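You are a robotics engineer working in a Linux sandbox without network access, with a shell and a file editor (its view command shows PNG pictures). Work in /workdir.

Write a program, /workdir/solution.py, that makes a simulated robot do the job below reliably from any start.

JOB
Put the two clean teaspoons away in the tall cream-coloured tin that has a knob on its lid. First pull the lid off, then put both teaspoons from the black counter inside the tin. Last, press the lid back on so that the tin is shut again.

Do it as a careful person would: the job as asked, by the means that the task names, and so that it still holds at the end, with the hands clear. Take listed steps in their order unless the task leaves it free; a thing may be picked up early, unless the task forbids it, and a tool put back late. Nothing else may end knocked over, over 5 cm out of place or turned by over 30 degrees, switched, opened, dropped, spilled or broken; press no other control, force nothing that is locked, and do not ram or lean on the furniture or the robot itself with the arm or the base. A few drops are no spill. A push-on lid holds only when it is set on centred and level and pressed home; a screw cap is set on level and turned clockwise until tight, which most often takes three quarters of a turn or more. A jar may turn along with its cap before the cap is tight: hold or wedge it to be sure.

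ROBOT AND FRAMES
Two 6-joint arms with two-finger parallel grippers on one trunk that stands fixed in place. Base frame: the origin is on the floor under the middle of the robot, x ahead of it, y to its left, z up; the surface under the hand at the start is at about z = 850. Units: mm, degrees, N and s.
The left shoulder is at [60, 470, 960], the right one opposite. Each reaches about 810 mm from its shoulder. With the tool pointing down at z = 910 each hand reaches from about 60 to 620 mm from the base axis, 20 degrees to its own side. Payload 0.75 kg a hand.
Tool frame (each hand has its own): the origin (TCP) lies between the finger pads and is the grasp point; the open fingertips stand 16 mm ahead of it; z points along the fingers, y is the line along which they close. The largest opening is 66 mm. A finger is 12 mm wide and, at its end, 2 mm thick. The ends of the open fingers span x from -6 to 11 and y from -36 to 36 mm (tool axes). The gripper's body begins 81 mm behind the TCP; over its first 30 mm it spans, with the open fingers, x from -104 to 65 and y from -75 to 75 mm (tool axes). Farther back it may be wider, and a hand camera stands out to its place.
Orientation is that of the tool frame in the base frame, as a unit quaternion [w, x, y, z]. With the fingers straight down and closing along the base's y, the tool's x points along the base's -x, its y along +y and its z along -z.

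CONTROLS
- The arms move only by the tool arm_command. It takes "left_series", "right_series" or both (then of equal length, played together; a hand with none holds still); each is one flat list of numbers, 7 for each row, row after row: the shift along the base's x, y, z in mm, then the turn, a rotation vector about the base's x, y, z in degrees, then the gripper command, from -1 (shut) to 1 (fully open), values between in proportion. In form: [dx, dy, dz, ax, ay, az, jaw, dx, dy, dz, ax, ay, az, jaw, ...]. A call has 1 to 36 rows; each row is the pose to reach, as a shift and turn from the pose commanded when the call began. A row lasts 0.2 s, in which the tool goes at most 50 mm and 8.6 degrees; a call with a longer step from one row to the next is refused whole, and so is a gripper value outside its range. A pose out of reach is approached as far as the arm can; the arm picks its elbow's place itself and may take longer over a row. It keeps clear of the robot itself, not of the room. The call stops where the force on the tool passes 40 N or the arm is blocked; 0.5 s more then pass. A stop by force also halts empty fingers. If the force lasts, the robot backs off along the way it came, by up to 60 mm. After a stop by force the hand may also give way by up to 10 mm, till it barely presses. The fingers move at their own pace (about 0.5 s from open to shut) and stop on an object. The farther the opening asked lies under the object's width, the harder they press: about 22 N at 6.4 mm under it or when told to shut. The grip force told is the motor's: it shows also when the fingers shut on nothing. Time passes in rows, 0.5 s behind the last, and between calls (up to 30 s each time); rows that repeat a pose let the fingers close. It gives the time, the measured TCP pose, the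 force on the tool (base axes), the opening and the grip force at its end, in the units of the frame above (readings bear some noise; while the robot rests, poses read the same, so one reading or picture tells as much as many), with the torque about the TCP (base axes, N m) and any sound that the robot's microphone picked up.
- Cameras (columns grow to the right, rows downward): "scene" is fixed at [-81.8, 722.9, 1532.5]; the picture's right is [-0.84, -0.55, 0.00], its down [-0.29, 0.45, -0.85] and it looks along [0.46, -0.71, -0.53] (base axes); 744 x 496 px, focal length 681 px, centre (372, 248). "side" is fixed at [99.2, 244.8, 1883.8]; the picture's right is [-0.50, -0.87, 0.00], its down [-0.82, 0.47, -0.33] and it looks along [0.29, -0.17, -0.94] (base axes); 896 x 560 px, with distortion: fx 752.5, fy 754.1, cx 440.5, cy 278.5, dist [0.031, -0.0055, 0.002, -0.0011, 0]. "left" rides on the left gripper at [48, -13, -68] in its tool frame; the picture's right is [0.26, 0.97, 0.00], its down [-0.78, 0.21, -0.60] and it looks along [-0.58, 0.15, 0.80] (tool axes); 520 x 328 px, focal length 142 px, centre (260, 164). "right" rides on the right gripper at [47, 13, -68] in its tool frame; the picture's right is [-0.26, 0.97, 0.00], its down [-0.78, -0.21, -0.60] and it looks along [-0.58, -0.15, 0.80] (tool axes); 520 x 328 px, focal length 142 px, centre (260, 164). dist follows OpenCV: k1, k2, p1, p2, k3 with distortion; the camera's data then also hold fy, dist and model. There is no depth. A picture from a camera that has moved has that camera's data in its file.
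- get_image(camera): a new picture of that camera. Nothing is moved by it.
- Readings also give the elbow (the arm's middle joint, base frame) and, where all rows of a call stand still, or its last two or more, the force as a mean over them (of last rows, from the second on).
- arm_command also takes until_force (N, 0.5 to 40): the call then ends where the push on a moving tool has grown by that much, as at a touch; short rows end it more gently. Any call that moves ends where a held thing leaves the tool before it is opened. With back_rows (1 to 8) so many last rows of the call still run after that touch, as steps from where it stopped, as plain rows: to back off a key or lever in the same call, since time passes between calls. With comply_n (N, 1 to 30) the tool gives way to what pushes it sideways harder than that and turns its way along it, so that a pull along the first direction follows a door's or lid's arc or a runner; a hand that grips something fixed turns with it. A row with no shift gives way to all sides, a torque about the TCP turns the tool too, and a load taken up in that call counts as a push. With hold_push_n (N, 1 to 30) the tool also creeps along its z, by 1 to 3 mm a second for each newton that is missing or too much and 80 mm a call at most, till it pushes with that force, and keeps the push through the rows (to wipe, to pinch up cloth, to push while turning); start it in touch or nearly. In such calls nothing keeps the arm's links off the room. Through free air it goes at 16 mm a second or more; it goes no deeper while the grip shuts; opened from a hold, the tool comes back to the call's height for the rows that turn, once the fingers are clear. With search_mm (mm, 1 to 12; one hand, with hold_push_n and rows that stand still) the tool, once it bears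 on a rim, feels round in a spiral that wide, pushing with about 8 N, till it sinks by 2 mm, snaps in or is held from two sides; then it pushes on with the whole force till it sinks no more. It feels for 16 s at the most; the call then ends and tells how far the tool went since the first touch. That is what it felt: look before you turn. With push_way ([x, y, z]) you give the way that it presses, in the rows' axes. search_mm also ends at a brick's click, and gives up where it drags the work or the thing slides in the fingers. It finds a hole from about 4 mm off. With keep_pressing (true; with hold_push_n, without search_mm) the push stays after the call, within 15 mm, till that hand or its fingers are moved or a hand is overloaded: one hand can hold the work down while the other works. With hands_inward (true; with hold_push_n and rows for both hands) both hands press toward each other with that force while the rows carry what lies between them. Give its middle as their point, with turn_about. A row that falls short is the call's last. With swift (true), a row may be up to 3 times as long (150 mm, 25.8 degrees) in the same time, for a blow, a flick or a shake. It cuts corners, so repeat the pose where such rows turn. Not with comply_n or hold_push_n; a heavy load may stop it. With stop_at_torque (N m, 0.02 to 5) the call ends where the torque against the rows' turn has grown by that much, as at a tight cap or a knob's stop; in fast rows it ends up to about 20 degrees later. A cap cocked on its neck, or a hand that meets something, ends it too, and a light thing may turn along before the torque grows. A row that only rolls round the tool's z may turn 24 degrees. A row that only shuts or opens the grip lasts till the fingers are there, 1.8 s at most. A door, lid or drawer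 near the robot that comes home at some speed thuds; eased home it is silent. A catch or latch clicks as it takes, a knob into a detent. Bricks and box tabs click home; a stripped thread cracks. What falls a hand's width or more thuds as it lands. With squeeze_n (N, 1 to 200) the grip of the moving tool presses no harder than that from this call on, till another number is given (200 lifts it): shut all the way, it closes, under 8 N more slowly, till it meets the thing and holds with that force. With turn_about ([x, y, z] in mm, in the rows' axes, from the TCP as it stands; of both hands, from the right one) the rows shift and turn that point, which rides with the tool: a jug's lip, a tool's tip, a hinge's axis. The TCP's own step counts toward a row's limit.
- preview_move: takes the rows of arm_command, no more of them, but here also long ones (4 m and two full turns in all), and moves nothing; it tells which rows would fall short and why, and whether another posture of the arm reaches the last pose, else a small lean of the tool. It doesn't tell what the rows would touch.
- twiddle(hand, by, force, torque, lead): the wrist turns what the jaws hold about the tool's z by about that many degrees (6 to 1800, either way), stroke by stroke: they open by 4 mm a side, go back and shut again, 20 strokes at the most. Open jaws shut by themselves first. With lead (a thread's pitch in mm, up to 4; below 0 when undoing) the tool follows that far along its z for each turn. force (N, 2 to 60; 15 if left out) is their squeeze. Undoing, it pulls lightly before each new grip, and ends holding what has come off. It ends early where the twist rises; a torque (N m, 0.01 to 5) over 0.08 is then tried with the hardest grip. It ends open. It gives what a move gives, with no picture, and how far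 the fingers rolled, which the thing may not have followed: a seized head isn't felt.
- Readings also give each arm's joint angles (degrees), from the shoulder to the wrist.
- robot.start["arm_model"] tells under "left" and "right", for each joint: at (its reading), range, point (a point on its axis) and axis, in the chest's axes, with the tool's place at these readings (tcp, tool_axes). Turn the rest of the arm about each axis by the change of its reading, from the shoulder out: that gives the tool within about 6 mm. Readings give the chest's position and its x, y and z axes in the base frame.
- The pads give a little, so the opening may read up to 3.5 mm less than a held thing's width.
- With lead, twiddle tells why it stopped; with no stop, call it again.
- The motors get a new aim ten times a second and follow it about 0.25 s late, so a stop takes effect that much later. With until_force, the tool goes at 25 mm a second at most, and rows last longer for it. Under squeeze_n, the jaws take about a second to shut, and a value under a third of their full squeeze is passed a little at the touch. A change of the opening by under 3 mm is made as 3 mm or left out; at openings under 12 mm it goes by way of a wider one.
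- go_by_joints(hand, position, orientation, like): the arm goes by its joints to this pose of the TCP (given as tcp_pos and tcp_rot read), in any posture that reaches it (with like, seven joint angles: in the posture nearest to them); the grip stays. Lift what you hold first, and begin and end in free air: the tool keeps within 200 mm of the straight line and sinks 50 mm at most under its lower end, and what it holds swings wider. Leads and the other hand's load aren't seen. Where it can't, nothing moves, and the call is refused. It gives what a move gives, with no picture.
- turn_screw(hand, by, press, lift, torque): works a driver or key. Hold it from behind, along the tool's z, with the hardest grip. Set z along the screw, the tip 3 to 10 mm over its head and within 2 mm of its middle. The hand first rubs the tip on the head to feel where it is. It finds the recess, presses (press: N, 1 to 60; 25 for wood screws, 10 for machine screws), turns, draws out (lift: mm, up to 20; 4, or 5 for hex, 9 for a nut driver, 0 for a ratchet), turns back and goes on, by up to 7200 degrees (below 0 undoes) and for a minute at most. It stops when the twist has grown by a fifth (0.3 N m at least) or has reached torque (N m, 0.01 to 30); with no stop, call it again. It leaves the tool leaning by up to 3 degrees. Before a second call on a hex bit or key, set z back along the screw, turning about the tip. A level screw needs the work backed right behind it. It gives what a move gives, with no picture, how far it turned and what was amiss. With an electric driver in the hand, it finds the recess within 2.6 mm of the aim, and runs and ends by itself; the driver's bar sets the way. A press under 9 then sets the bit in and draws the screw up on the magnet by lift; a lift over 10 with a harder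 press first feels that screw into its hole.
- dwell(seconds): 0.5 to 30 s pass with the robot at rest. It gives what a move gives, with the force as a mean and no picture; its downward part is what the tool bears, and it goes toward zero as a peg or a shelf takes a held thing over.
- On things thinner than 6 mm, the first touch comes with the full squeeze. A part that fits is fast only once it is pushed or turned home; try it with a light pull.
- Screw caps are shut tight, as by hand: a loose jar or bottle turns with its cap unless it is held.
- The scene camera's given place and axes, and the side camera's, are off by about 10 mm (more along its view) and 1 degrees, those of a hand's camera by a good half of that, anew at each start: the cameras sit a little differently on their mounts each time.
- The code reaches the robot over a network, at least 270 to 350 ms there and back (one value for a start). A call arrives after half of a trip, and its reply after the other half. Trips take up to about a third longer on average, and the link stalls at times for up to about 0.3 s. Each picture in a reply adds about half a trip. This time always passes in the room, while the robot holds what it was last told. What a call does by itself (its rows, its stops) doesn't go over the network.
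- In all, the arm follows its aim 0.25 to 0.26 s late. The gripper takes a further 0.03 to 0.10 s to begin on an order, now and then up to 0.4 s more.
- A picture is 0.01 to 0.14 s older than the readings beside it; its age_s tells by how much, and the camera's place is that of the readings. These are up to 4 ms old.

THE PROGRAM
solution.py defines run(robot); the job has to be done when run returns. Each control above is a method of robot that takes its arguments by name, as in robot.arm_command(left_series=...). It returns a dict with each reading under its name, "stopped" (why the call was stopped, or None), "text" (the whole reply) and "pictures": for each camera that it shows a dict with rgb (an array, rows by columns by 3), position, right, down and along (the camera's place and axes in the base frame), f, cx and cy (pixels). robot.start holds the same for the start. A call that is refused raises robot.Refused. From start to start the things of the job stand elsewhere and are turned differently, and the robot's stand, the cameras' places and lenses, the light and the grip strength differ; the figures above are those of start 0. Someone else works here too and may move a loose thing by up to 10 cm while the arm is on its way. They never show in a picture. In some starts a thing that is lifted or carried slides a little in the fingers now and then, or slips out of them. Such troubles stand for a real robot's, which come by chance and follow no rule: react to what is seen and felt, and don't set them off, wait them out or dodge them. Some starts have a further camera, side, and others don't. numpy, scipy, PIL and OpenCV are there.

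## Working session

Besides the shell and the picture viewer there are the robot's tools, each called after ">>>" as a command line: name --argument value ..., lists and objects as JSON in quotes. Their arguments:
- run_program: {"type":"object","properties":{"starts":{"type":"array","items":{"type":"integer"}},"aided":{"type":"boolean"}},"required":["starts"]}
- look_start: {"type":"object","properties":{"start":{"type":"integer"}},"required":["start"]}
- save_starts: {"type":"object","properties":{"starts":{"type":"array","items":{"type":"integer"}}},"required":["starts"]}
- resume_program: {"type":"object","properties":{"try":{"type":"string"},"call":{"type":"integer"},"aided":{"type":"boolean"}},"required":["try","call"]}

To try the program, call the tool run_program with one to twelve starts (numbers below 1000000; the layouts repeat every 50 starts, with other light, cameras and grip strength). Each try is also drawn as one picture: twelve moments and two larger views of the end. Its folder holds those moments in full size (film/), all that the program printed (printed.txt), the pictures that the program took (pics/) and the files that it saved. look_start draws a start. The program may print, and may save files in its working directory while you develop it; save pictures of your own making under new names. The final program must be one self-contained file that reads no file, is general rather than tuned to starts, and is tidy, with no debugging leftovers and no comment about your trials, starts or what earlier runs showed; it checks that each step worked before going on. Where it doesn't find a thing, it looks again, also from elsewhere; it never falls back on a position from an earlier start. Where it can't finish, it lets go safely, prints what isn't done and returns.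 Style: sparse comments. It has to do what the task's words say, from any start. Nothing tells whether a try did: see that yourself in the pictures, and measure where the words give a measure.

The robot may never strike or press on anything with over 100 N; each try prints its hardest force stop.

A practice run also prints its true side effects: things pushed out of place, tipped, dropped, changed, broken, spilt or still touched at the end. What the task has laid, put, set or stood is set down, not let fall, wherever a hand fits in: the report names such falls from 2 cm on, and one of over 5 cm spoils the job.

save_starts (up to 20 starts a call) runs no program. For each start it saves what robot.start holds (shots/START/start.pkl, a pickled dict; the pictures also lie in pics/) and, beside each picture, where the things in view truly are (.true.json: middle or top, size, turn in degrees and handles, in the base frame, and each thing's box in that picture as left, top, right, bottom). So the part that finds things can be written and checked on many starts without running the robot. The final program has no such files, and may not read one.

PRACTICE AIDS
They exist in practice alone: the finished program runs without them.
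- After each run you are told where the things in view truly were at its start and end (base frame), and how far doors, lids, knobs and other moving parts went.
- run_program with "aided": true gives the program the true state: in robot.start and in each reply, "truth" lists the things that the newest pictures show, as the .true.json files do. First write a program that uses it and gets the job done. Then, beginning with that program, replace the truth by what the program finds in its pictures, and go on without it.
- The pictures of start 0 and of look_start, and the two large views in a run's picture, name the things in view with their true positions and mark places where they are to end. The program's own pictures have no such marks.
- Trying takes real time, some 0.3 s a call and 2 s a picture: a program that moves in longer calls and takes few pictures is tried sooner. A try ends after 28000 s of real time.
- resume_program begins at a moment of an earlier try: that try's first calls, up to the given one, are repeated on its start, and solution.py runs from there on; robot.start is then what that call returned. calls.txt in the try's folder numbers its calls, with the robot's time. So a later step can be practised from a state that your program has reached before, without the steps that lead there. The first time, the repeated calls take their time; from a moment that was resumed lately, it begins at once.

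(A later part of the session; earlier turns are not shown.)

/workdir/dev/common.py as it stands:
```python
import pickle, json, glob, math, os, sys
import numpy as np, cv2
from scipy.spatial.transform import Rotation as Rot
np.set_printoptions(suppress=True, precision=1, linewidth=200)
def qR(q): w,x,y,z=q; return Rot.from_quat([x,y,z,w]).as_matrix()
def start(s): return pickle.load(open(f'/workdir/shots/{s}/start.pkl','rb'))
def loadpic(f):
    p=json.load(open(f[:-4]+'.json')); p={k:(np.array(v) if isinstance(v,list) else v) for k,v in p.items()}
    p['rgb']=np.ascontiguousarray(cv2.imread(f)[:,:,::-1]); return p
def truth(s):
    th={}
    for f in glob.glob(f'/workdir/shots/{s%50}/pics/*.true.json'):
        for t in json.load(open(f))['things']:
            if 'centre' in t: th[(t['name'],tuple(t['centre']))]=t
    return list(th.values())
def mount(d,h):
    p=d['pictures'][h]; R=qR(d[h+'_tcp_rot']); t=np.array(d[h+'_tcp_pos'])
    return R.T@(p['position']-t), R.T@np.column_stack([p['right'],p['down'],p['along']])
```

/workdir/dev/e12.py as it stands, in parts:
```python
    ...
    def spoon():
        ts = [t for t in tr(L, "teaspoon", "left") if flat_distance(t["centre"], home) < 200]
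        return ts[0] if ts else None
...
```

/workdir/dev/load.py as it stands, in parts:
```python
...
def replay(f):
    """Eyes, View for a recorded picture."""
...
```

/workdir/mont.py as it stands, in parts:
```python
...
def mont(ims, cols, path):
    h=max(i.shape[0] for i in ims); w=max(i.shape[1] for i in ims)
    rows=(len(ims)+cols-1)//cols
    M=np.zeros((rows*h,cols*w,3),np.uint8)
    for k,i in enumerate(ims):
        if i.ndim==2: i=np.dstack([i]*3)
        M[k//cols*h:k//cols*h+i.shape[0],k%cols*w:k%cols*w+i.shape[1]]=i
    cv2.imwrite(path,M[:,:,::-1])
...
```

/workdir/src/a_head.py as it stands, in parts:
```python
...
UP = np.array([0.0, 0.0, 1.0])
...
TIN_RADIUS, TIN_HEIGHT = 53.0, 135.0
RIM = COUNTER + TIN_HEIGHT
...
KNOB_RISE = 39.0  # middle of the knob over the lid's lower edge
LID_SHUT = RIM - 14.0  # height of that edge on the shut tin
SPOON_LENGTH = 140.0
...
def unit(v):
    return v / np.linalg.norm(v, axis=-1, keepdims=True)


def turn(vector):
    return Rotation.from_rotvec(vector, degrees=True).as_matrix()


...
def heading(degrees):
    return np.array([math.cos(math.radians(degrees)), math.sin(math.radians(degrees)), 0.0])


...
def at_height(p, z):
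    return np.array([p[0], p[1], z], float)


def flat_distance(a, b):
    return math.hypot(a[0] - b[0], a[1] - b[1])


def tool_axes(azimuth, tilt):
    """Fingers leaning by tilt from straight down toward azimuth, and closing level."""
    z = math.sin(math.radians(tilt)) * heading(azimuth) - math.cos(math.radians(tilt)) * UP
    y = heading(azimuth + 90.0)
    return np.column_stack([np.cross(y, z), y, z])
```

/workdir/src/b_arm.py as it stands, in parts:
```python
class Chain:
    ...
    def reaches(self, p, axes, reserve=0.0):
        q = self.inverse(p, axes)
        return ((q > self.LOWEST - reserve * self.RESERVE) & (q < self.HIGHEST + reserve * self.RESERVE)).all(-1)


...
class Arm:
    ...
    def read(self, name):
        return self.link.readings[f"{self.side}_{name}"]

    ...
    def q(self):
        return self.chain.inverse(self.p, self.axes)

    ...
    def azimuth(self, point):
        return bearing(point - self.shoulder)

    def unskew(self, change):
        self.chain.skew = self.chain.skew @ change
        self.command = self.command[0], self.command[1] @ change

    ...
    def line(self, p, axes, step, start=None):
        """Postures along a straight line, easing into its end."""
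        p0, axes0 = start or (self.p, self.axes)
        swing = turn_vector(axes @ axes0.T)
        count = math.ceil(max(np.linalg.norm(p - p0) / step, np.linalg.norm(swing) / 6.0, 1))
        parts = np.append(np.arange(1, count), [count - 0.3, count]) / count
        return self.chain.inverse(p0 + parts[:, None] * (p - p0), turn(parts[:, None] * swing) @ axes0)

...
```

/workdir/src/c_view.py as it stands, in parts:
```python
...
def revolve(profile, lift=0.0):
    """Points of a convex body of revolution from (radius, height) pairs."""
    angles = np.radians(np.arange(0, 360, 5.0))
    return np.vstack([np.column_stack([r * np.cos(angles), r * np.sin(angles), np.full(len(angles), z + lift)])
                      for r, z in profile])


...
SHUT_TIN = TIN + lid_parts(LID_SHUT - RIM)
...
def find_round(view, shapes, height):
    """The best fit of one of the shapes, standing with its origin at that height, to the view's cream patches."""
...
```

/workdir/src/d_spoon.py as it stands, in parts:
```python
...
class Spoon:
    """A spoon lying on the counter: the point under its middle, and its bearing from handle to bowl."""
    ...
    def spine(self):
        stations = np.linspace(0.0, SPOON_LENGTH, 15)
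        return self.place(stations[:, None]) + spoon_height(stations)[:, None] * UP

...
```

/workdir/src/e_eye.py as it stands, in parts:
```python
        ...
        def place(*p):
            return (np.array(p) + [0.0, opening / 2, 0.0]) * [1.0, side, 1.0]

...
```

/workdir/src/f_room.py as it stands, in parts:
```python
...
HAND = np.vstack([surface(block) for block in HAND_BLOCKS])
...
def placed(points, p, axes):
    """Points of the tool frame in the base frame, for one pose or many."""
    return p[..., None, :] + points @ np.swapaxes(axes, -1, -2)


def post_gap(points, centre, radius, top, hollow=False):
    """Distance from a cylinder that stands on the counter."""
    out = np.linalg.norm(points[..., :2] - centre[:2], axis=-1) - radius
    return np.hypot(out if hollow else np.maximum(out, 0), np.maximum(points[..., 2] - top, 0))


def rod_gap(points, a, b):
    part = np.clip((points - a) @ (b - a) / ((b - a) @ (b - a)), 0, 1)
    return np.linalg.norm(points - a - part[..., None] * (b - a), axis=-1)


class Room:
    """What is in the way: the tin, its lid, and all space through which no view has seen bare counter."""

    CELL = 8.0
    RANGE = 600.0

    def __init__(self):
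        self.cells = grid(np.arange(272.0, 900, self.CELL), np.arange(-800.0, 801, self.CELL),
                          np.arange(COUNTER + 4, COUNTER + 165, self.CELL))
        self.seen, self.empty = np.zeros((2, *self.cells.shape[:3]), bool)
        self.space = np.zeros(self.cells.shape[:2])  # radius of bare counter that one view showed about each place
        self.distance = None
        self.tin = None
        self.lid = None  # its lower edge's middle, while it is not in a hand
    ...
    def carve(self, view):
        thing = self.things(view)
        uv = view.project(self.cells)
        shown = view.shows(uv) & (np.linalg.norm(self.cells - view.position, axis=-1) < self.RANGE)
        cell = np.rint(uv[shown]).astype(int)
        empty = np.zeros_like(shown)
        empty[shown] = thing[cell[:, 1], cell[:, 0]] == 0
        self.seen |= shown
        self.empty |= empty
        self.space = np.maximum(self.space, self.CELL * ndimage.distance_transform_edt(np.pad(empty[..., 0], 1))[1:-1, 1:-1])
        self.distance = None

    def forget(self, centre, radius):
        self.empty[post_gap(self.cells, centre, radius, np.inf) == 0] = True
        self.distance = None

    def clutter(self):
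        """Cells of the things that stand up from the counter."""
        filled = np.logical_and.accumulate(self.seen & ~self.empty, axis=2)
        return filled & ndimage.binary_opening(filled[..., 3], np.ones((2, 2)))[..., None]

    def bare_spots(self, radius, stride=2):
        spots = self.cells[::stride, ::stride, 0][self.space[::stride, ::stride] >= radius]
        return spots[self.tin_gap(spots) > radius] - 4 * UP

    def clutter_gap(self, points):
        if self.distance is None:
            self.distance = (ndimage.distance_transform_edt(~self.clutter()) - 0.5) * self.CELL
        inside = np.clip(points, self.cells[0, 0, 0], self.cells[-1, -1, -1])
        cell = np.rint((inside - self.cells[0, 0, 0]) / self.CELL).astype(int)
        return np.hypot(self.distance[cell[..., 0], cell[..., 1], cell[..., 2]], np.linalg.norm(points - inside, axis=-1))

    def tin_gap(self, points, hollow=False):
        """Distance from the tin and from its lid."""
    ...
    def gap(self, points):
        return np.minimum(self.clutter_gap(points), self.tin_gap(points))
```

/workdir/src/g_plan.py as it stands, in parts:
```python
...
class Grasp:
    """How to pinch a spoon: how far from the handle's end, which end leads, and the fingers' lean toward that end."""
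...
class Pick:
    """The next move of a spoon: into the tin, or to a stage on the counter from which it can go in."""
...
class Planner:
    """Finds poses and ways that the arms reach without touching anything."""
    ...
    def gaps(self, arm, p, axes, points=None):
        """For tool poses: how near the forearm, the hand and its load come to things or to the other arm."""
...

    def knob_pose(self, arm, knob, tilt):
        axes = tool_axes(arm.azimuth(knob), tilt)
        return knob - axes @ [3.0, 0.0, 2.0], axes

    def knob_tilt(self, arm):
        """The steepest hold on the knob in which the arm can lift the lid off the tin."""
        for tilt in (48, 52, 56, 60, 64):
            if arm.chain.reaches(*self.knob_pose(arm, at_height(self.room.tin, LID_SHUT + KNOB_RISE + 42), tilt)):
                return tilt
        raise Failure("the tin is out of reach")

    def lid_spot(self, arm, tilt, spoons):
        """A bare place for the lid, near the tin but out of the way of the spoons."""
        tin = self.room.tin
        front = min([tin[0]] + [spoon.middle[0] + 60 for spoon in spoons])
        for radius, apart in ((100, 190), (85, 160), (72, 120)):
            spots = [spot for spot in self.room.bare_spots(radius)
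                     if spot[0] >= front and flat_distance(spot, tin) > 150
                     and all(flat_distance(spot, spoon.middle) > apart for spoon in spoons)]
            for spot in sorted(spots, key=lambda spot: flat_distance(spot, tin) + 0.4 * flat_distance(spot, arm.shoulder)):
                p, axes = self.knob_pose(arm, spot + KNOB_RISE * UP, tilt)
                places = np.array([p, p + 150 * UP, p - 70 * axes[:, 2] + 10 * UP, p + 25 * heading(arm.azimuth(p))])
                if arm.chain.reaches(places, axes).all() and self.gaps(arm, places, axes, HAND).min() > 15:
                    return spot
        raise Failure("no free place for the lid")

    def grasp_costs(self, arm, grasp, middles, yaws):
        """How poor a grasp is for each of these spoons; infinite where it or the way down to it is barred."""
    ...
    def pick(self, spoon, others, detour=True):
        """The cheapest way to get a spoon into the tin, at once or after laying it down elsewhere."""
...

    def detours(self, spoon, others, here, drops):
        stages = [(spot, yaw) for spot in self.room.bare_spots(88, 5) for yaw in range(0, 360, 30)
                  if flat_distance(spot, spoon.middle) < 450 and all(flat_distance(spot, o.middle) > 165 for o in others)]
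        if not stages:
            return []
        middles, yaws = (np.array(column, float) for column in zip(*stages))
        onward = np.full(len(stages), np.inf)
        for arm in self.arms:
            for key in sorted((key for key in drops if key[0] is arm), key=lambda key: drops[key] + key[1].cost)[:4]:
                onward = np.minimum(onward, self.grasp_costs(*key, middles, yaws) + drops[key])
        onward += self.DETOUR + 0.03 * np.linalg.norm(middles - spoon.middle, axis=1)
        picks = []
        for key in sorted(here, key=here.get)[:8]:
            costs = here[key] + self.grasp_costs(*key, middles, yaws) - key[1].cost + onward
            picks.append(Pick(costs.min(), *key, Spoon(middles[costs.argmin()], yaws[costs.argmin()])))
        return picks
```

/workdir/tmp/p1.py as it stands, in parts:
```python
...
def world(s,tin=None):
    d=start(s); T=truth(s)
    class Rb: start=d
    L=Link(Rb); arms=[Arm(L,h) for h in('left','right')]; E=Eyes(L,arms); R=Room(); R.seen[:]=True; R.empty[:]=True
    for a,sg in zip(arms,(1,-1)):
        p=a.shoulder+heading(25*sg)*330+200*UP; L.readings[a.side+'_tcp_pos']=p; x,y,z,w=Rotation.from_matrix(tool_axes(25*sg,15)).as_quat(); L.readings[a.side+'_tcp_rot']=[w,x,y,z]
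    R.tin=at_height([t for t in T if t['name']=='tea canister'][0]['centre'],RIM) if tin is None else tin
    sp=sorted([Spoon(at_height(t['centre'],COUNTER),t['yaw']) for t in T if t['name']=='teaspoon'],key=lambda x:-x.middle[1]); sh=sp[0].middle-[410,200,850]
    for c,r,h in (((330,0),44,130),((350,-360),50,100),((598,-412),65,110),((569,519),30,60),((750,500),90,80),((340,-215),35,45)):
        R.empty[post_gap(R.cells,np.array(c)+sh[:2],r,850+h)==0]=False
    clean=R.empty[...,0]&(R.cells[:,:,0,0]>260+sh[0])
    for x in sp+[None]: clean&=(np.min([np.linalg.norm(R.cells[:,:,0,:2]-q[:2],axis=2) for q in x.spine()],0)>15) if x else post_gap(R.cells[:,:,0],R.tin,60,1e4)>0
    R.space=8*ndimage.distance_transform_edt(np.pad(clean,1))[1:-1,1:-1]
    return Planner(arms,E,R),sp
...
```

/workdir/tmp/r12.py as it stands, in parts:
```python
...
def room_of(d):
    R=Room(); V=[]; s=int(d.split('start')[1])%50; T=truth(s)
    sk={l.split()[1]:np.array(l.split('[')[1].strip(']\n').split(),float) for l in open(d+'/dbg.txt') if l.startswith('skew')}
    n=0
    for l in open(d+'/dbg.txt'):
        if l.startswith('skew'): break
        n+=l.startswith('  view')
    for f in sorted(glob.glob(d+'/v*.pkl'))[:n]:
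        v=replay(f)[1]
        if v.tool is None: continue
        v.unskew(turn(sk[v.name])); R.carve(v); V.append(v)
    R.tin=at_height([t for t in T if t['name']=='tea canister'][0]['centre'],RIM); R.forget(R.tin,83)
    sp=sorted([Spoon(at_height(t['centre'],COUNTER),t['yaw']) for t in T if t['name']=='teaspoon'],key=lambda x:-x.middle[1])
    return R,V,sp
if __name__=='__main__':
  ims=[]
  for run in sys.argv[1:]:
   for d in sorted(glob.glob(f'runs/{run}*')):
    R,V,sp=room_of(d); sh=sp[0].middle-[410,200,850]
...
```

View /workdir/tmp/s.png

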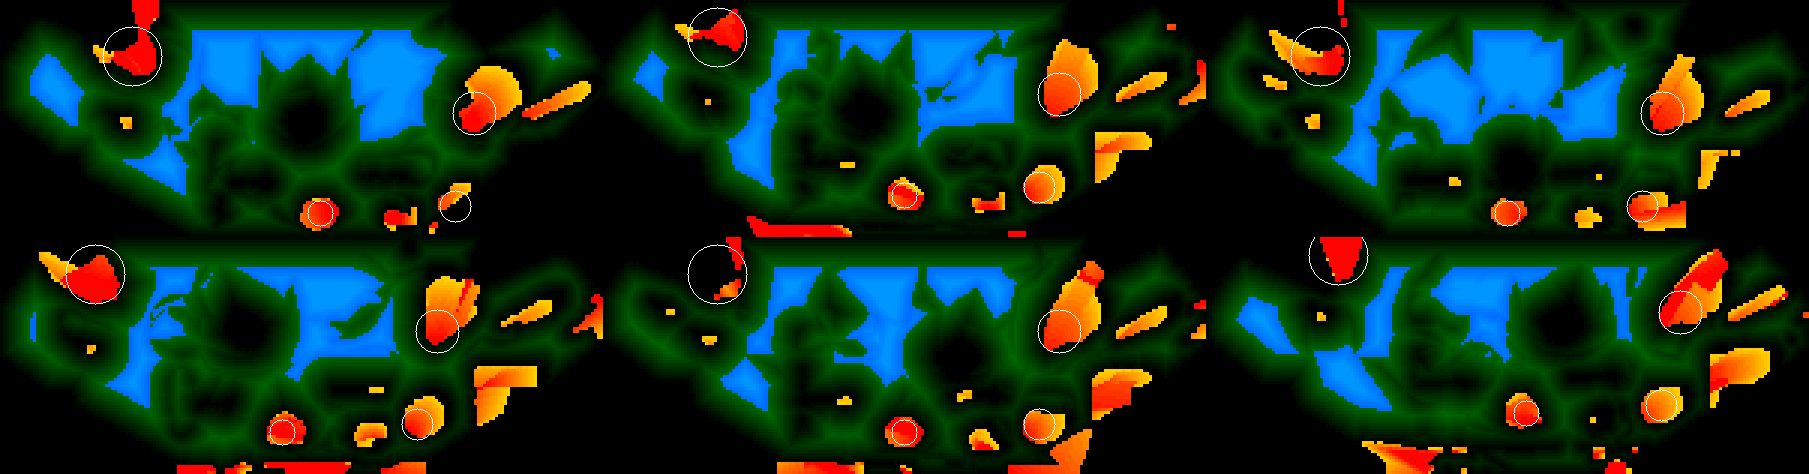

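```bash
cd /workdir && python3 - <<'EOF'
import re
p='src/f_room.py'; s=open(p).read()
s=s.replace("inside = np.clip(points, self.cells[0, 0, 0], self.cells[-1, -1, -1])","inside = np.clip(np.nan_to_num(points), self.cells[0, 0, 0], self.cells[-1, -1, -1])")
open(p,'w').write(s)
EOF
cat > tmp/r13.py <<'EOF'
exec(open('/workdir/tmp/r12.py').read().split("if __name__")[0])
d='runs/028_start117'
R,V,sp=room_of(d)
E,v=replay(sorted(glob.glob(d+'/v*.pkl'))[-1])
for a in E.arms:
    az=0; p=a.shoulder+330*heading(az)+190*UP; q=Rotation.from_matrix(tool_axes(0,20)@a.chain.skew.T).as_quat()
    a.link.readings[a.side+'_tcp_pos']=p; a.link.readings[a.side+'_tcp_rot']=[q[3],*q[:3]]
P=Planner(E.arms,E,R)
s=sp[1]
stages=[(spot,yaw) for spot in R.bare_spots(88,5) for yaw in range(0,360,30) if flat_distance(spot,s.middle)<450]
M,Y=(np.array(c,float) for c in zip(*stages))
L,Rr=E.arms
for a,g in ((L,Grasp(45,True,36)),(L,Grasp(45,True,24)),(L,Grasp(45,True,12)),(Rr,Grasp(38,True,36)),(Rr,Grasp(45,True,36)),(Rr,Grasp(45,True,-12)),(Rr,Grasp(56,False,0)),(Rr,Grasp(45,True,-24)),(Rr,Grasp(45,False,24))):
    c=P.grasp_costs(a,g,M,Y); print(a.side,g,[(int(m[0]),int(m[1]),int(y),round(x)) for m,y,x in zip(M,Y,c) if x<1e9][:14])
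H=R.clutter().sum(2)*8; im=np.zeros((*H.shape,3),np.uint8); im[...,1]=np.clip(R.space*1.2,0,150); im[R.space>=88,2]=255; im[H>0]=np.stack([255+0*H,255-H*1.5,0*H],-1)[H>0]
im=cv2.resize(im[::-1,::-1],None,fx=5,fy=5,interpolation=cv2.INTER_NEAREST)
sh=sp[0].middle-[410,200,850]
for c,r,h in (((330,0),37,110),((350,-360),45,46),((598,-412),60,90),((750,500),80,68),((340,-215),25,68)):
    c=np.array([*c,850.])+sh
    cv2.circle(im,(int((804-c[1])*5/8),int((900-c[0])*5/8)),int(r*5/8),(255,255,255),1)
mont([im],1,'tmp/s.png')
EOF
python3 tmp/r13.py | tail -17
```

```text
left Grasp(station=45, bowl_first=True, lean=36) [(552, 0, 300, 102), (552, 0, 330, 102)]
left Grasp(station=45, bowl_first=True, lean=24) []
left Grasp(station=45, bowl_first=True, lean=12) []
right Grasp(station=38, bowl_first=True, lean=36) [(552, 0, 30, 130), (552, 0, 60, 104), (592, -200, 0, 130), (592, -200, 60, 130), (592, -200, 90, 130), (592, -200, 330, 59), (592, -160, 0, 130), (592, -160, 60, 130), (592, -160, 90, 130), (592, -160, 330, 48), (592, -120, 0, 130), (592, -120, 60, 66), (592, -80, 0, 51), (592, -80, 60, 104)]
right Grasp(station=45, bowl_first=True, lean=36) [(552, 0, 30, 102), (552, 0, 60, 55), (592, -200, 0, 102), (592, -200, 60, 102), (592, -200, 90, 102), (592, -200, 330, 32), (592, -160, 0, 102), (592, -160, 60, 75), (592, -160, 90, 102), (592, -160, 330, 19), (592, -120, 0, 75), (592, -120, 60, 38), (592, -80, 0, 21), (592, -80, 60, 102)]
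right Grasp(station=45, bowl_first=True, lean=-12) []
right Grasp(station=56, bowl_first=False, lean=0) []
right Grasp(station=45, bowl_first=True, lean=-24) [(592, -200, 180, 7), (592, -200, 210, 7)]
right Grasp(station=45, bowl_first=False, lean=24) [(592, -200, 180, 10), (592, -200, 240, 7)]
```

View /workdir/tmp/s.png

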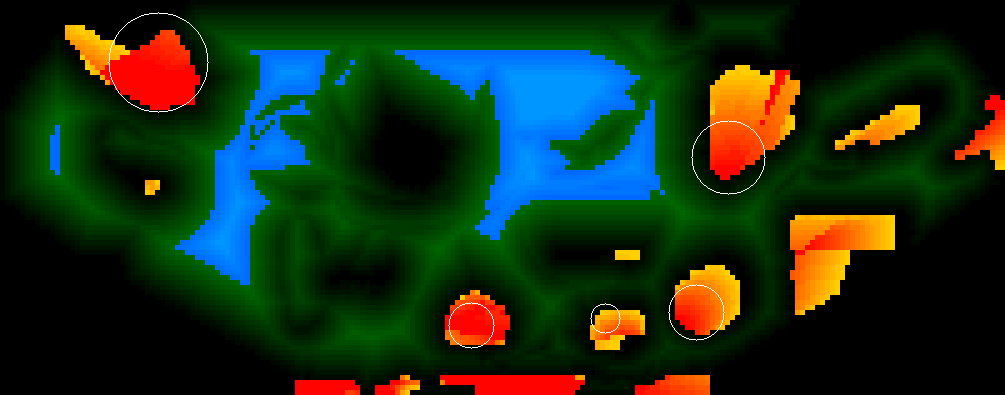

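```bash
cd /workdir && python3 - <<'EOF'
p='src/f_room.py'; s=open(p).read()
s=s.replace('''        """Cells of the things that stand up from the counter."""
        filled = np.logical_and.accumulate(self.seen & ~self.empty, axis=2)
        return filled & ndimage.binary_opening(filled[..., 3], np.ones((2, 2)))[..., None]
''','''        """Cells of the things that stand up from the counter, with what overhangs their foot."""
        doubtful = self.seen & ~self.empty
        filled = np.logical_and.accumulate(doubtful, axis=2)
        filled &= ndimage.binary_opening(filled[..., 3], np.ones((2, 2)))[..., None]
        return ndimage.binary_dilation(filled, np.ones((3, 3, 1)), iterations=3, mask=doubtful)
''')
open(p,'w').write(s)
EOF
python3 tmp/r12.py 027 028
```

```text
027_start101 4/4|4 17/55|4 5/12|4 7/21|4
027_start109 4/4|4 4/4|7 4/4|4 12/36|4
028_start100 5/7|4 5/12|4 4/4|4 11/54|4
028_start117 4/10|4 4/7|4 4/4|4 6/20|4
028_start125 4/4|4 4/4|4 4/4|4 25/90|4
028_start133 4/4|4 4/4|4 4/7|4 17/47|12
```

View /workdir/tmp/s.png

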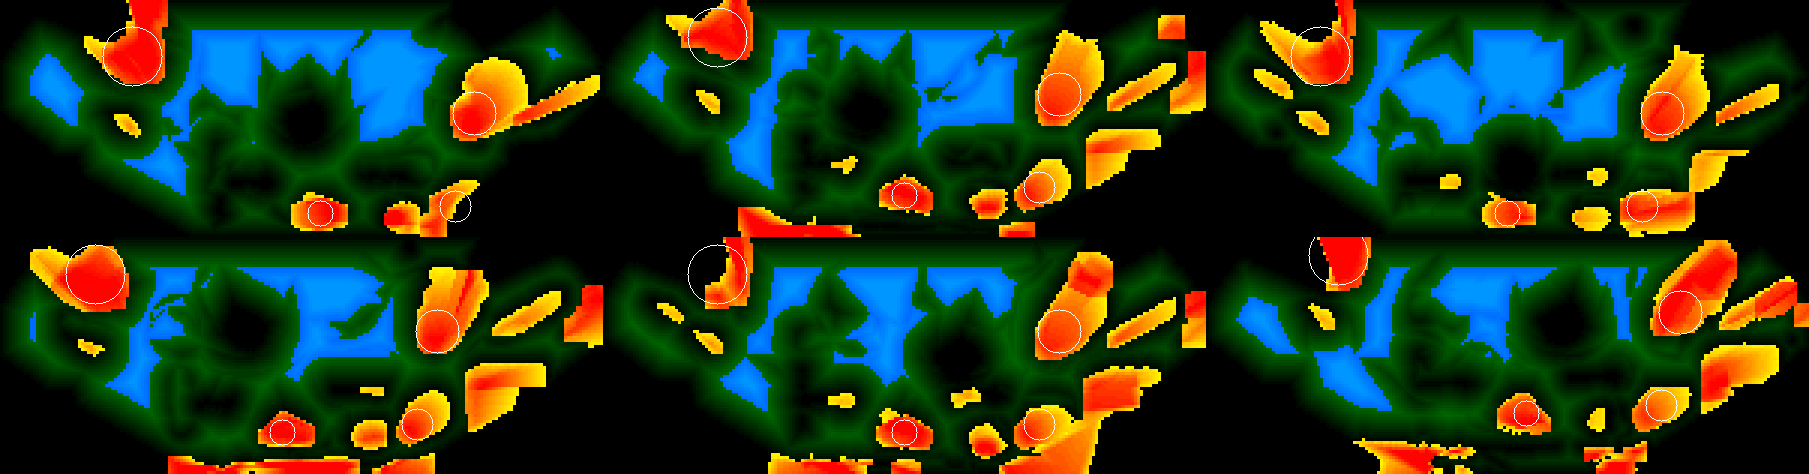

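```bash
cd /workdir && python3 - <<'EOF'
p='src/f_room.py'; s=open(p).read()
s=s.replace("np.ones((3, 3, 1)), iterations=3, mask=doubtful)","np.ones((3, 3, 1)), iterations=2, mask=doubtful)")
s=s.replace('''    def bare_spots(self, radius, stride=2):
        spots = self.cells[::stride, ::stride, 0][self.space[::stride, ::stride] >= radius]
        return spots[self.tin_gap(spots) > radius] - 4 * UP

    def clutter_gap(self, points):
        if self.distance is None:
            self.distance = (ndimage.distance_transform_edt(~self.clutter()) - 0.5) * self.CELL
        inside = np.clip(np.nan_to_num(points), self.cells[0, 0, 0], self.cells[-1, -1, -1])
        cell = np.rint((inside - self.cells[0, 0, 0]) / self.CELL).astype(int)
        return np.hypot(self.distance[cell[..., 0], cell[..., 1], cell[..., 2]], np.linalg.norm(points - inside, axis=-1))
''','''    def spots(self, stride):
        return self.cells[::stride, ::stride, 0].reshape(-1, 3) - 4 * UP

    def nearest_cell(self, points):
        inside = np.clip(np.nan_to_num(points), self.cells[0, 0, 0], self.cells[-1, -1, -1])
        index = np.rint((inside - self.cells[0, 0, 0]) / self.CELL).astype(int)
        return tuple(np.moveaxis(index, -1, 0)), np.linalg.norm(points - inside, axis=-1)

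    def bare(self, points):
        """Radius of bare counter about places on it."""
        return np.minimum(self.space[self.nearest_cell(points)[0][:2]], self.tin_gap(points))

    def clutter_gap(self, points):
        if self.distance is None:
            clutter = self.clutter()
            self.distance = self.CELL * np.where(clutter, 0.5 - ndimage.distance_transform_edt(clutter),
                                                 ndimage.distance_transform_edt(~clutter) - 0.5)
        cell, beyond = self.nearest_cell(points)
        return np.where(beyond > 0, np.hypot(np.maximum(self.distance[cell], 0), beyond), self.distance[cell])
''')
open(p,'w').write(s)
p='src/g_plan.py'; s=open(p).read()
s=s.replace('''        for radius, apart in ((100, 190), (85, 160), (72, 120)):
            spots = [spot for spot in self.room.bare_spots(radius)
                     if spot[0] >= front''','''        everywhere = self.room.spots(2)
        for radius, apart, margin in ((100, 190, 45), (85, 160, 35), (75, 130, 25), (68, 110, 12)):
            spots = [spot for spot in everywhere[self.room.bare(everywhere) >= radius]
                     if spot[0] >= front''')
s=s.replace('''                if arm.chain.reaches(places, axes).all() and self.gaps(arm, places, axes, HAND).min() > 15:
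                    return spot''','''                if arm.chain.reaches(places, axes).all() and self.room.gap(placed(HAND, places, axes)).min() > margin:
                    return spot''')
a=s.index("    def detours(")
s=s[:a]+'''    def stages(self, spoon, others):
        """Middles and yaws at which the spoon could lie on the counter."""
        spots = self.room.spots(4)
        spots = spots[np.linalg.norm(spots - spoon.middle, axis=1) < 450]
        middles, yaws = np.repeat(spots, 18, axis=0), np.tile(np.arange(0.0, 360, 20), len(spots))
        spines = placed(Spoon(np.zeros(3), 0.0).spine()[::2], middles, turn(yaws[:, None] * UP))
        vacated = rod_gap(spines, spoon.place(0), spoon.place(SPOON_LENGTH)) < 55
        free = (vacated | (self.room.bare(spines) > 28)) & (self.room.gap(spines + 40 * UP) > 22)
        for other in others:
            free &= rod_gap(spines, other.place(0), other.place(SPOON_LENGTH)) > 70
        return middles[free.all(1)], yaws[free.all(1)]

    def detours(self, spoon, others, here, drops):
        middles, yaws = self.stages(spoon, others)
        onward = np.full(len(yaws), np.inf)
        for arm in self.arms:
            for key in sorted((key for key in drops if key[0] is arm), key=lambda key: drops[key] + key[1].cost)[:5]:
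                onward = np.minimum(onward, self.grasp_costs(*key, middles, yaws) + drops[key])
        middles, yaws, onward = (column[np.isfinite(onward)] for column in (middles, yaws, onward))
        onward += self.DETOUR + 0.03 * np.linalg.norm(middles - spoon.middle, axis=1)
        picks = []
        for key in sorted(here, key=here.get)[:14] if len(onward) else []:
            costs = here[key] + self.grasp_costs(*key, middles, yaws) - key[1].cost + onward
            picks.append(Pick(costs.min(), *key, Spoon(middles[costs.argmin()], yaws[costs.argmin()])))
        return picks
'''
open(p,'w').write(s)
EOF
cat > tmp/r14.py <<'EOF'
exec(open('/workdir/tmp/r12.py').read().split("if __name__")[0])
import time
for run in sys.argv[1:]:
  for d in sorted(glob.glob(f'runs/{run}*')):
    R,V,sp=room_of(d)
    E,v=replay(sorted(glob.glob(d+'/v*.pkl'))[-1])
    for a in E.arms:
        az=0; p=a.shoulder+330*heading(az)+190*UP; q=Rotation.from_matrix(tool_axes(0,20)@a.chain.skew.T).as_quat()
        a.link.readings[a.side+'_tcp_pos']=p; a.link.readings[a.side+'_tcp_rot']=[q[3],*q[:3]]
    P=Planner(E.arms,E,R)
    R.lid=at_height(R.tin,LID_SHUT)
    a=min(E.arms,key=lambda a:flat_distance(a.shoulder,R.tin))
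    R.lid=P.lid_spot(a,P.knob_tilt(a),sp); print(d[5:],'tin',R.tin[:2],'lid',a.side,R.lid[:2])
    for i,s in enumerate(sp):
        t=time.time()
        try:
            pk=P.pick(s,sp[i+1:]); g=pk.grasp; o=f'{pk.cost:.0f} {pk.arm.side} {g.station},{int(g.bowl_first)},{g.lean}'
            if pk.stage:
                k=P.pick(pk.stage,[],False); g=k.grasp; o+=f' -> {pk.stage.middle[:2]} {pk.stage.yaw} {k.cost:.0f} {k.arm.side} {g.station},{int(g.bowl_first)},{g.lean}'
        except Failure as f: o=str(f)
        print('   ',s.middle[:2],o,f'{time.time()-t:.1f}s')
EOF
python3 tmp/r14.py 027 028
```

```text
027_start101 tin [569. -12.] lid right [ 640. -176.]
    [410. 150.] 48 left 45,1,0 4.3s
    [ 430. -240.] 71 right 45,1,12 4.4s
027_start109 tin [594. 109.] lid left [624. 368.]
    [460. 200.] 42 left 45,1,12 3.9s
    [ 480. -190.] 74 right 56,1,12 3.8s
028_start100 tin [448. -19.] lid right [ 624. -176.]
    [410. 200.] 40 left 45,1,24 5.0s
    [ 430. -190.] 92 right 68,0,0 8.0s
028_start117 tin [645. 152.] lid left [656. 336.]
    [460. 250.] 43 left 45,1,12 2.8s
    [ 480. -140.] 364 right 56,0,0 -> [ 528. -192.] 100.0 282 right 45,1,24 6.5sTraceback (most recent call last):
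  File "/workdir/tmp/r14.py", line 13, in <module>
    R.lid=P.lid_spot(a,P.knob_tilt(a),sp); print(d[5:],'tin',R.tin[:2],'lid',a.side,R.lid[:2])
          ~~~~~~~~~~^^^^^^^^^^^^^^^^^^^^^
  File "/workdir/src/g_plan.py", line 151, in lid_spot
    raise Failure("no free place for the lid")
Failure: no free place for the lid
```

```bash
cd /workdir && cat tmp/p1.py; python3 -c "
import sys; sys.path[:0]=['dev']
from common import truth
for t in truth(25): print(t['name'],t.get('centre'),t.get('size'))"
```

```text
exec(open('/workdir/dev/load.py').read())
import time
def world(s,tin=None):
    d=start(s); T=truth(s)
    class Rb: start=d
    L=Link(Rb); arms=[Arm(L,h) for h in('left','right')]; E=Eyes(L,arms); R=Room(); R.seen[:]=True; R.empty[:]=True
    for a,sg in zip(arms,(1,-1)):
        p=a.shoulder+heading(25*sg)*330+200*UP; L.readings[a.side+'_tcp_pos']=p; x,y,z,w=Rotation.from_matrix(tool_axes(25*sg,15)).as_quat(); L.readings[a.side+'_tcp_rot']=[w,x,y,z]
    R.tin=at_height([t for t in T if t['name']=='tea canister'][0]['centre'],RIM) if tin is None else tin
    sp=sorted([Spoon(at_height(t['centre'],COUNTER),t['yaw']) for t in T if t['name']=='teaspoon'],key=lambda x:-x.middle[1]); sh=sp[0].middle-[410,200,850]
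    for c,r,h in (((330,0),44,130),((350,-360),50,100),((598,-412),65,110),((569,519),30,60),((750,500),90,80),((340,-215),35,45)):
        R.empty[post_gap(R.cells,np.array(c)+sh[:2],r,850+h)==0]=False
    clean=R.empty[...,0]&(R.cells[:,:,0,0]>260+sh[0])
    for x in sp+[None]: clean&=(np.min([np.linalg.norm(R.cells[:,:,0,:2]-q[:2],axis=2) for q in x.spine()],0)>15) if x else post_gap(R.cells[:,:,0],R.tin,60,1e4)>0
    R.space=8*ndimage.distance_transform_edt(np.pad(clean,1))[1:-1,1:-1]
    return Planner(arms,E,R),sp
def show(P,k):
    g=k.grasp; t=f"{k.arm.side[0]}{int(flat_distance(k.arm.shoulder,P.room.tin))} {'B' if g.bowl_first else 'H'}{g.station}/{g.lean} c{k.cost:.0f}"
    if k.stage: return t+f" ->{k.stage.middle[:2].astype(int)}{k.stage.yaw:.0f} "
    d=P.drop(k.arm,g); L=g.load(); tip=d.end+d.axes@L[0]; v=d.axes@(L[0]-L[-1]); ah=heading(k.arm.azimuth(P.room.tin))
    return t+f" h{tip[2]+135:.0f} f{tip@ah:.0f} s{math.degrees(math.atan2(v@ah,-v[2])):.0f} w{wrap(bearing(d.axes[:,2])-bearing(ah)):.0f} e{k.arm.chain.inverse(P.room.tin+d.end,d.axes)[2]:.0f}"
if __name__=='__main__':
  for s in (map(int,sys.argv[1:]) if sys.argv[1:] else range(50)):
    t0=time.time(); P,sp=world(s); a=min(P.arms,key=lambda a:flat_distance(a.shoulder,P.room.tin)); tilt=P.knob_tilt(a)
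    spot=P.lid_spot(a,tilt,sp); P.room.lid=spot; out=[]
    for i,x in enumerate(sp):
        try:
            k=P.pick(x,sp[i+1:]); t=show(P,k)
            if k.stage: t+=show(P,P.pick(k.stage,sp[i+1:]))
        except Failure as e: t='NONE'
        out.append(t)
    print(s,' | '.join(out),f'{time.time()-t0:.0f}s',flush=True)
tea canister [570.0, -145.0, 917.0] [106.0, 106.0, 135.0]
teaspoon [460.0, 200.0, 857.0] [140.0, 29.0, 14.0]
teaspoon [480.0, -190.0, 857.0] [140.0, 29.0, 14.0]
lid [570.0, -145.0, 993.0] [112.0, 112.0, 44.0]
can of tomatoes [380.0, 0.0, 905.0] [75.0, 75.0, 110.0]
ramekin [400.0, -360.0, 873.0] [90.0, 88.0, 46.0]
garlic bulb [619.0, 519.0, 877.0] [18.0, 13.0, 54.0]
garlic skin [608.0, 517.0, 866.0] [21.0, 15.0, 27.0]
garlic skin [613.0, 506.0, 866.0] [16.0, 20.0, 27.0]
garlic skin [628.0, 507.0, 866.0] [17.0, 17.0, 27.0]
```

```bash
cd /workdir && python3 - <<'EOF'
p='src/g_plan.py'; s=open(p).read()
s=s.replace('''    def knob_pose(self, arm, knob, tilt):
        axes = tool_axes(arm.azimuth(knob), tilt)''','''    def knob_pose(self, arm, knob, tilt, swing=0.0):
        axes = tool_axes(arm.azimuth(knob) + swing, tilt)''')
s=s.replace('''    def lid_spot(self''','''    def lid_approach(self, arm, spot, tilt):
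        """The most room that the hand can have at a lid on the counter, and the swing that gives it."""
        ways = [(-np.inf, 0.0)]
        for swing in range(-45, 46, 15):
            p, axes = self.knob_pose(arm, spot + KNOB_RISE * UP, tilt, swing)
            places = np.array([p, p + 70 * UP, p - 70 * axes[:, 2] + 10 * UP, p + 20 * heading(arm.azimuth(p))])
            if arm.chain.reaches(places, axes).all():
                points = placed(HAND, places, axes)
                gap = np.minimum(self.room.clutter_gap(points), post_gap(points, self.room.tin, TIN_RADIUS, RIM))
                ways.append((min(gap.min(), 50.0) - 0.15 * abs(swing), swing))
        return max(ways)

    def lid_spot(self''')
s=s.replace('''                p, axes = self.knob_pose(arm, spot + KNOB_RISE * UP, tilt)
                places = np.array([p, p + 150 * UP, p - 70 * axes[:, 2] + 10 * UP, p + 25 * heading(arm.azimuth(p))])
                if arm.chain.reaches(places, axes).all() and self.room.gap(placed(HAND, places, axes)).min() > margin:
                    return spot''','''                if self.lid_approach(arm, spot, tilt)[0] > margin:
                    return spot''')
s=s.replace("((100, 190, 45), (85, 160, 35), (75, 130, 25), (68, 110, 12))","((100, 190, 42), (85, 160, 32), (75, 130, 20), (66, 110, 5))")
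open(p,'w').write(s)
p='tmp/r14.py'; s=open(p).read()
s=s.replace("'lid',a.side,R.lid[:2])","'lid',a.side,R.lid[:2],P.knob_tilt(a),P.lid_approach(a,R.lid,P.knob_tilt(a)),R.bare(R.lid))")
open(p,'w').write(s)
p='tmp/p1.py'; s=open(p).read()
s=s.replace("print(s,' | '","print(s,tilt,' | '")
open(p,'w').write(s)
EOF
python3 tmp/r14.py 028; python3 tmp/p1.py 17 25 33 4 10
```

```text
028_start100 tin [448. -19.] lid right [624. -80.] 48 (np.float64(43.395714611547575), 15) 0.0
    [410. 200.] 40 left 45,1,24 4.7s
    [ 430. -190.] 92 right 68,0,0 8.0s
028_start117 tin [645. 152.] lid left [656. 336.] 48 (50.0, 0) 0.0
    [460. 250.] 43 left 45,1,12 2.5s
    [ 480. -140.] 364 right 56,0,0 -> [ 528. -192.] 100.0 282 right 45,1,24 6.3s
17 48 l665 B45/12 c42 h56 f-21 s-25 w0 e56 | r853 B56/0 c245 ->[ 464 -448]60 r853 B38/36 c150 h105 f14 s46 w8 e27 29s
25 48 l798 B45/36 c63 h77 f21 s25 w-8 e35 | r604 B68/-36 c189 ->[ 400 -576]120 r604 B45/24 c40 h49 f-21 s-25 w0 e64 13s
33 48 NONE | r674 B68/0 c99 h91 f-28 s-32 w0 e60 9s
4 48 l671 B45/12 c43 h63 f-21 s-18 w0 e64 | r829 B45/-24 c198 ->[ 528 -512]20 r829 B45/36 c98 h98 f14 s32 w8 e28 22s
10 48 l820 B45/24 c71 h98 f21 s32 w-8 e30 | r680 B45/0 c72 h70 f-28 s-25 w-8 e62 6sTraceback (most recent call last):
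  File "/workdir/tmp/r14.py", line 13, in <module>
    R.lid=P.lid_spot(a,P.knob_tilt(a),sp); print(d[5:],'tin',R.tin[:2],'lid',a.side,R.lid[:2],P.knob_tilt(a),P.lid_approach(a,R.lid,P.knob_tilt(a)),R.bare(R.lid))
          ~~~~~~~~~~^^^^^^^^^^^^^^^^^^^^^
  File "/workdir/src/g_plan.py", line 161, in lid_spot
    raise Failure("no free place for the lid")
Failure: no free place for the lid
```

```bash
cd /workdir && cat > tmp/r15.py <<'EOF'
exec(open('/workdir/tmp/r12.py').read().split("if __name__")[0])
def real(d):
    R,V,sp=room_of(d)
    E,v=replay(sorted(glob.glob(d+'/v*.pkl'))[-1])
    for a in E.arms:
        az=0; p=a.shoulder+330*heading(az)+190*UP; q=Rotation.from_matrix(tool_axes(0,20)@a.chain.skew.T).as_quat()
        a.link.readings[a.side+'_tcp_pos']=p; a.link.readings[a.side+'_tcp_rot']=[q[3],*q[:3]]
    return Planner(E.arms,E,R),sp
def pic(R,sp,k=5):
    H=R.clutter(); H=np.where(H.any(2),(H.shape[2]-H[...,::-1].argmax(2))*8,0); im=np.zeros((*H.shape,3),np.uint8); im[...,1]=np.clip(R.space*1.2,0,150); im[R.space>=70,2]=255; im[H>0]=np.stack([255+0*H,255-H*1.5,0*H],-1)[H>0]
    im=cv2.resize(im[::-1,::-1],None,fx=k,fy=k,interpolation=cv2.INTER_NEAREST)
    px=lambda c:(int((804-c[1])*k/8),int((900-c[0])*k/8))
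    sh=sp[0].middle-[410,200,850]
    for c,r,h in (((330,0),37,110),((350,-360),45,46),((598,-412),60,90),((750,500),80,68),((340,-215),25,68)):
        cv2.circle(im,px(np.array([*c,850.])+sh),int(r*k/8),(255,255,255),1)
    cv2.circle(im,px(R.tin),int(53*k/8),(255,255,0),2)
    for s in sp: cv2.line(im,px(s.place(0)),px(s.place(140)),(255,255,255),2)
    return im,px
if __name__=='__main__':
    P,sp=real('runs/028_start125'); R=P.room; im,px=pic(R,sp,8)
    a=P.arms[1]; S=R.spots(3)
    for s in S[R.bare(S)>=66]:
        g,sw=P.lid_approach(a,s,48)
        if g>-1e3: cv2.putText(im,f'{g:.0f}',(px(s)[0]-8,px(s)[1]+4),0,.38,(255,255,255))
    mont([im[:,400:]],1,'tmp/s.png')
EOF
python3 tmp/r15.py
```

```text
(no output)
```

View /workdir/tmp/s.png

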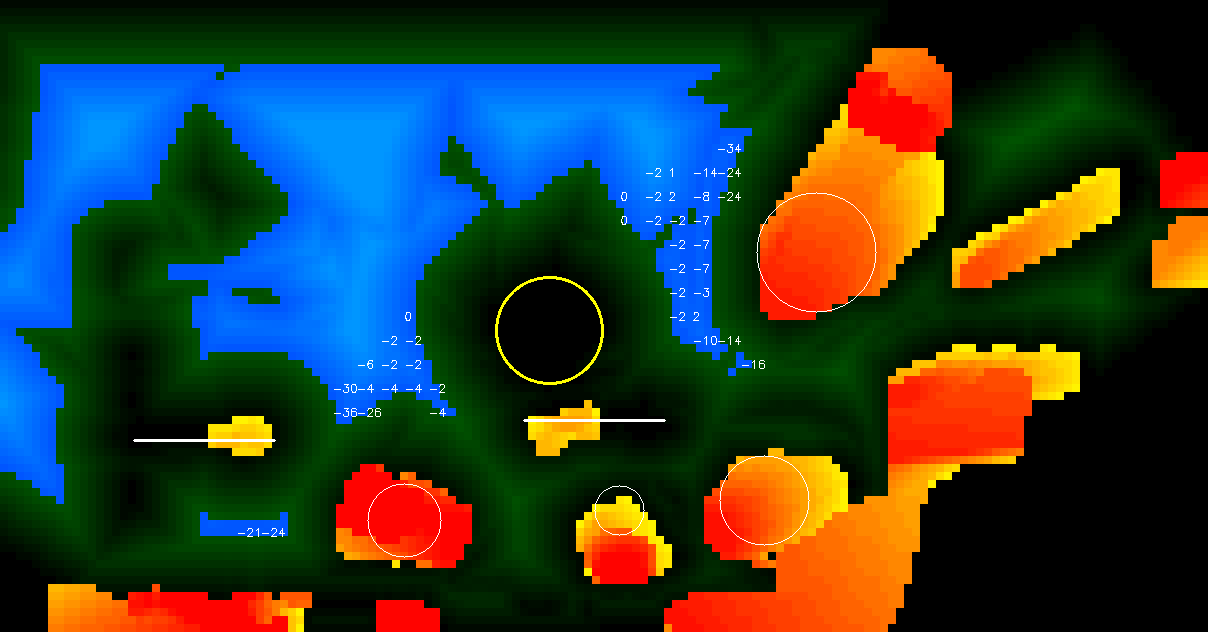

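```bash
cd /workdir && python3 - <<'EOF'
p='tmp/r12.py'; s=open(p).read()
s=s.replace('''        if v.tool is None: continue
        v.unskew(turn(sk[v.name])); R.carve(v); V.append(v)
    R.tin=at_height([t for t in T if t['name']=='tea canister'][0]['centre'],RIM); R.forget(R.tin,83)''','''        R.tin=at_height([t for t in T if t['name']=='tea canister'][0]['centre'],RIM)
        if v.tool is None:
            if v.name not in os.environ.get('FIX','scene side'): continue
            t=find_round(v,(SHUT_TIN,),RIM)
            if not t: print('no tin',v.name); continue
            ray=unit(t.origin-v.position); e=R.tin-t.origin; v.position=v.position+e-(e@ray)*ray
        else: v.unskew(turn(sk[v.name]))
        R.carve(v); V.append(v)
    R.forget(R.tin,83)''')
open(p,'w').write(s)
p='src/f_room.py'; s=open(p).read()
s=s.replace("    RANGE = 600.0\n","")
s=s.replace("< self.RANGE)","< 4.2 * view.focal[0])")
open(p,'w').write(s)
EOF
cat > tmp/r16.py <<'EOF'
exec(open('/workdir/tmp/r15.py').read().split("if __name__=='__main__':\n    P")[0])
ims=[]
for run in sys.argv[1:]:
  for d in sorted(glob.glob(f'runs/{run}*')):
    R,V,sp=room_of(d); sh=sp[0].middle-[410,200,850]; o=[]
    for c,r,h in (((330,0),37,110),((350,-360),45,46),((598,-412),60,90),((750,500),80,68),((340,-215),25,68)):
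        c=np.array([*c,850.])+sh; g=R.clutter_gap(c+revolve([(r,h)])); g2=R.clutter_gap(c+revolve([(r+30,h),(r,h+30)])); o.append(f'{g.mean():.0f}/{g.max():.0f}|{g2.min():.0f}')
    print(d[5:],*o); ims.append(pic(R,sp,3)[0])
mont(ims,3,'tmp/s.png')
EOF
FIX=scene python3 tmp/r16.py 027 028; python3 tmp/r16.py 027 028
```

```text
027_start101 -9/-4|-23 -7/4|-20 -4/14|-12 6/36|-29 5/14|7
027_start109 -5/4|-14 -4/4|-14 -4/4|-10 10/47|-26 33/44|23
028_start100 1/7|-7 -9/12|-53 -2/12|-12 12/56|-7 21/42|12
028_start117 -5/10|-16 -5/7|-12 -1/12|-10 -1/12|-20 6/26|-10
028_start125 -4/4|-14 -6/4|-20 -4/4|-20 26/95|-28 26/43|-4
028_start133 -7/4|-19 -6/4|-31 -2/12|-20 10/34|-12 48/62|20
027_start101 -6/-4|-19 -5/4|-16 -4/14|-12 5/20|-14 5/14|10
027_start109 -4/4|-10 -3/4|-10 -4/4|-10 13/47|-12 33/44|23
028_start100 2/7|-4 -2/12|-14 -2/12|-12 12/56|-7 21/42|12
028_start117 -3/10|-14 -2/7|-12 1/12|-4 -1/12|-20 6/26|-10
028_start125 -3/4|-14 -4/4|-19 -3/4|-12 26/95|-28 26/43|-4
028_start133 -4/4|-7 -3/4|-20 0/12|-16 10/34|-12 83/108|28
```

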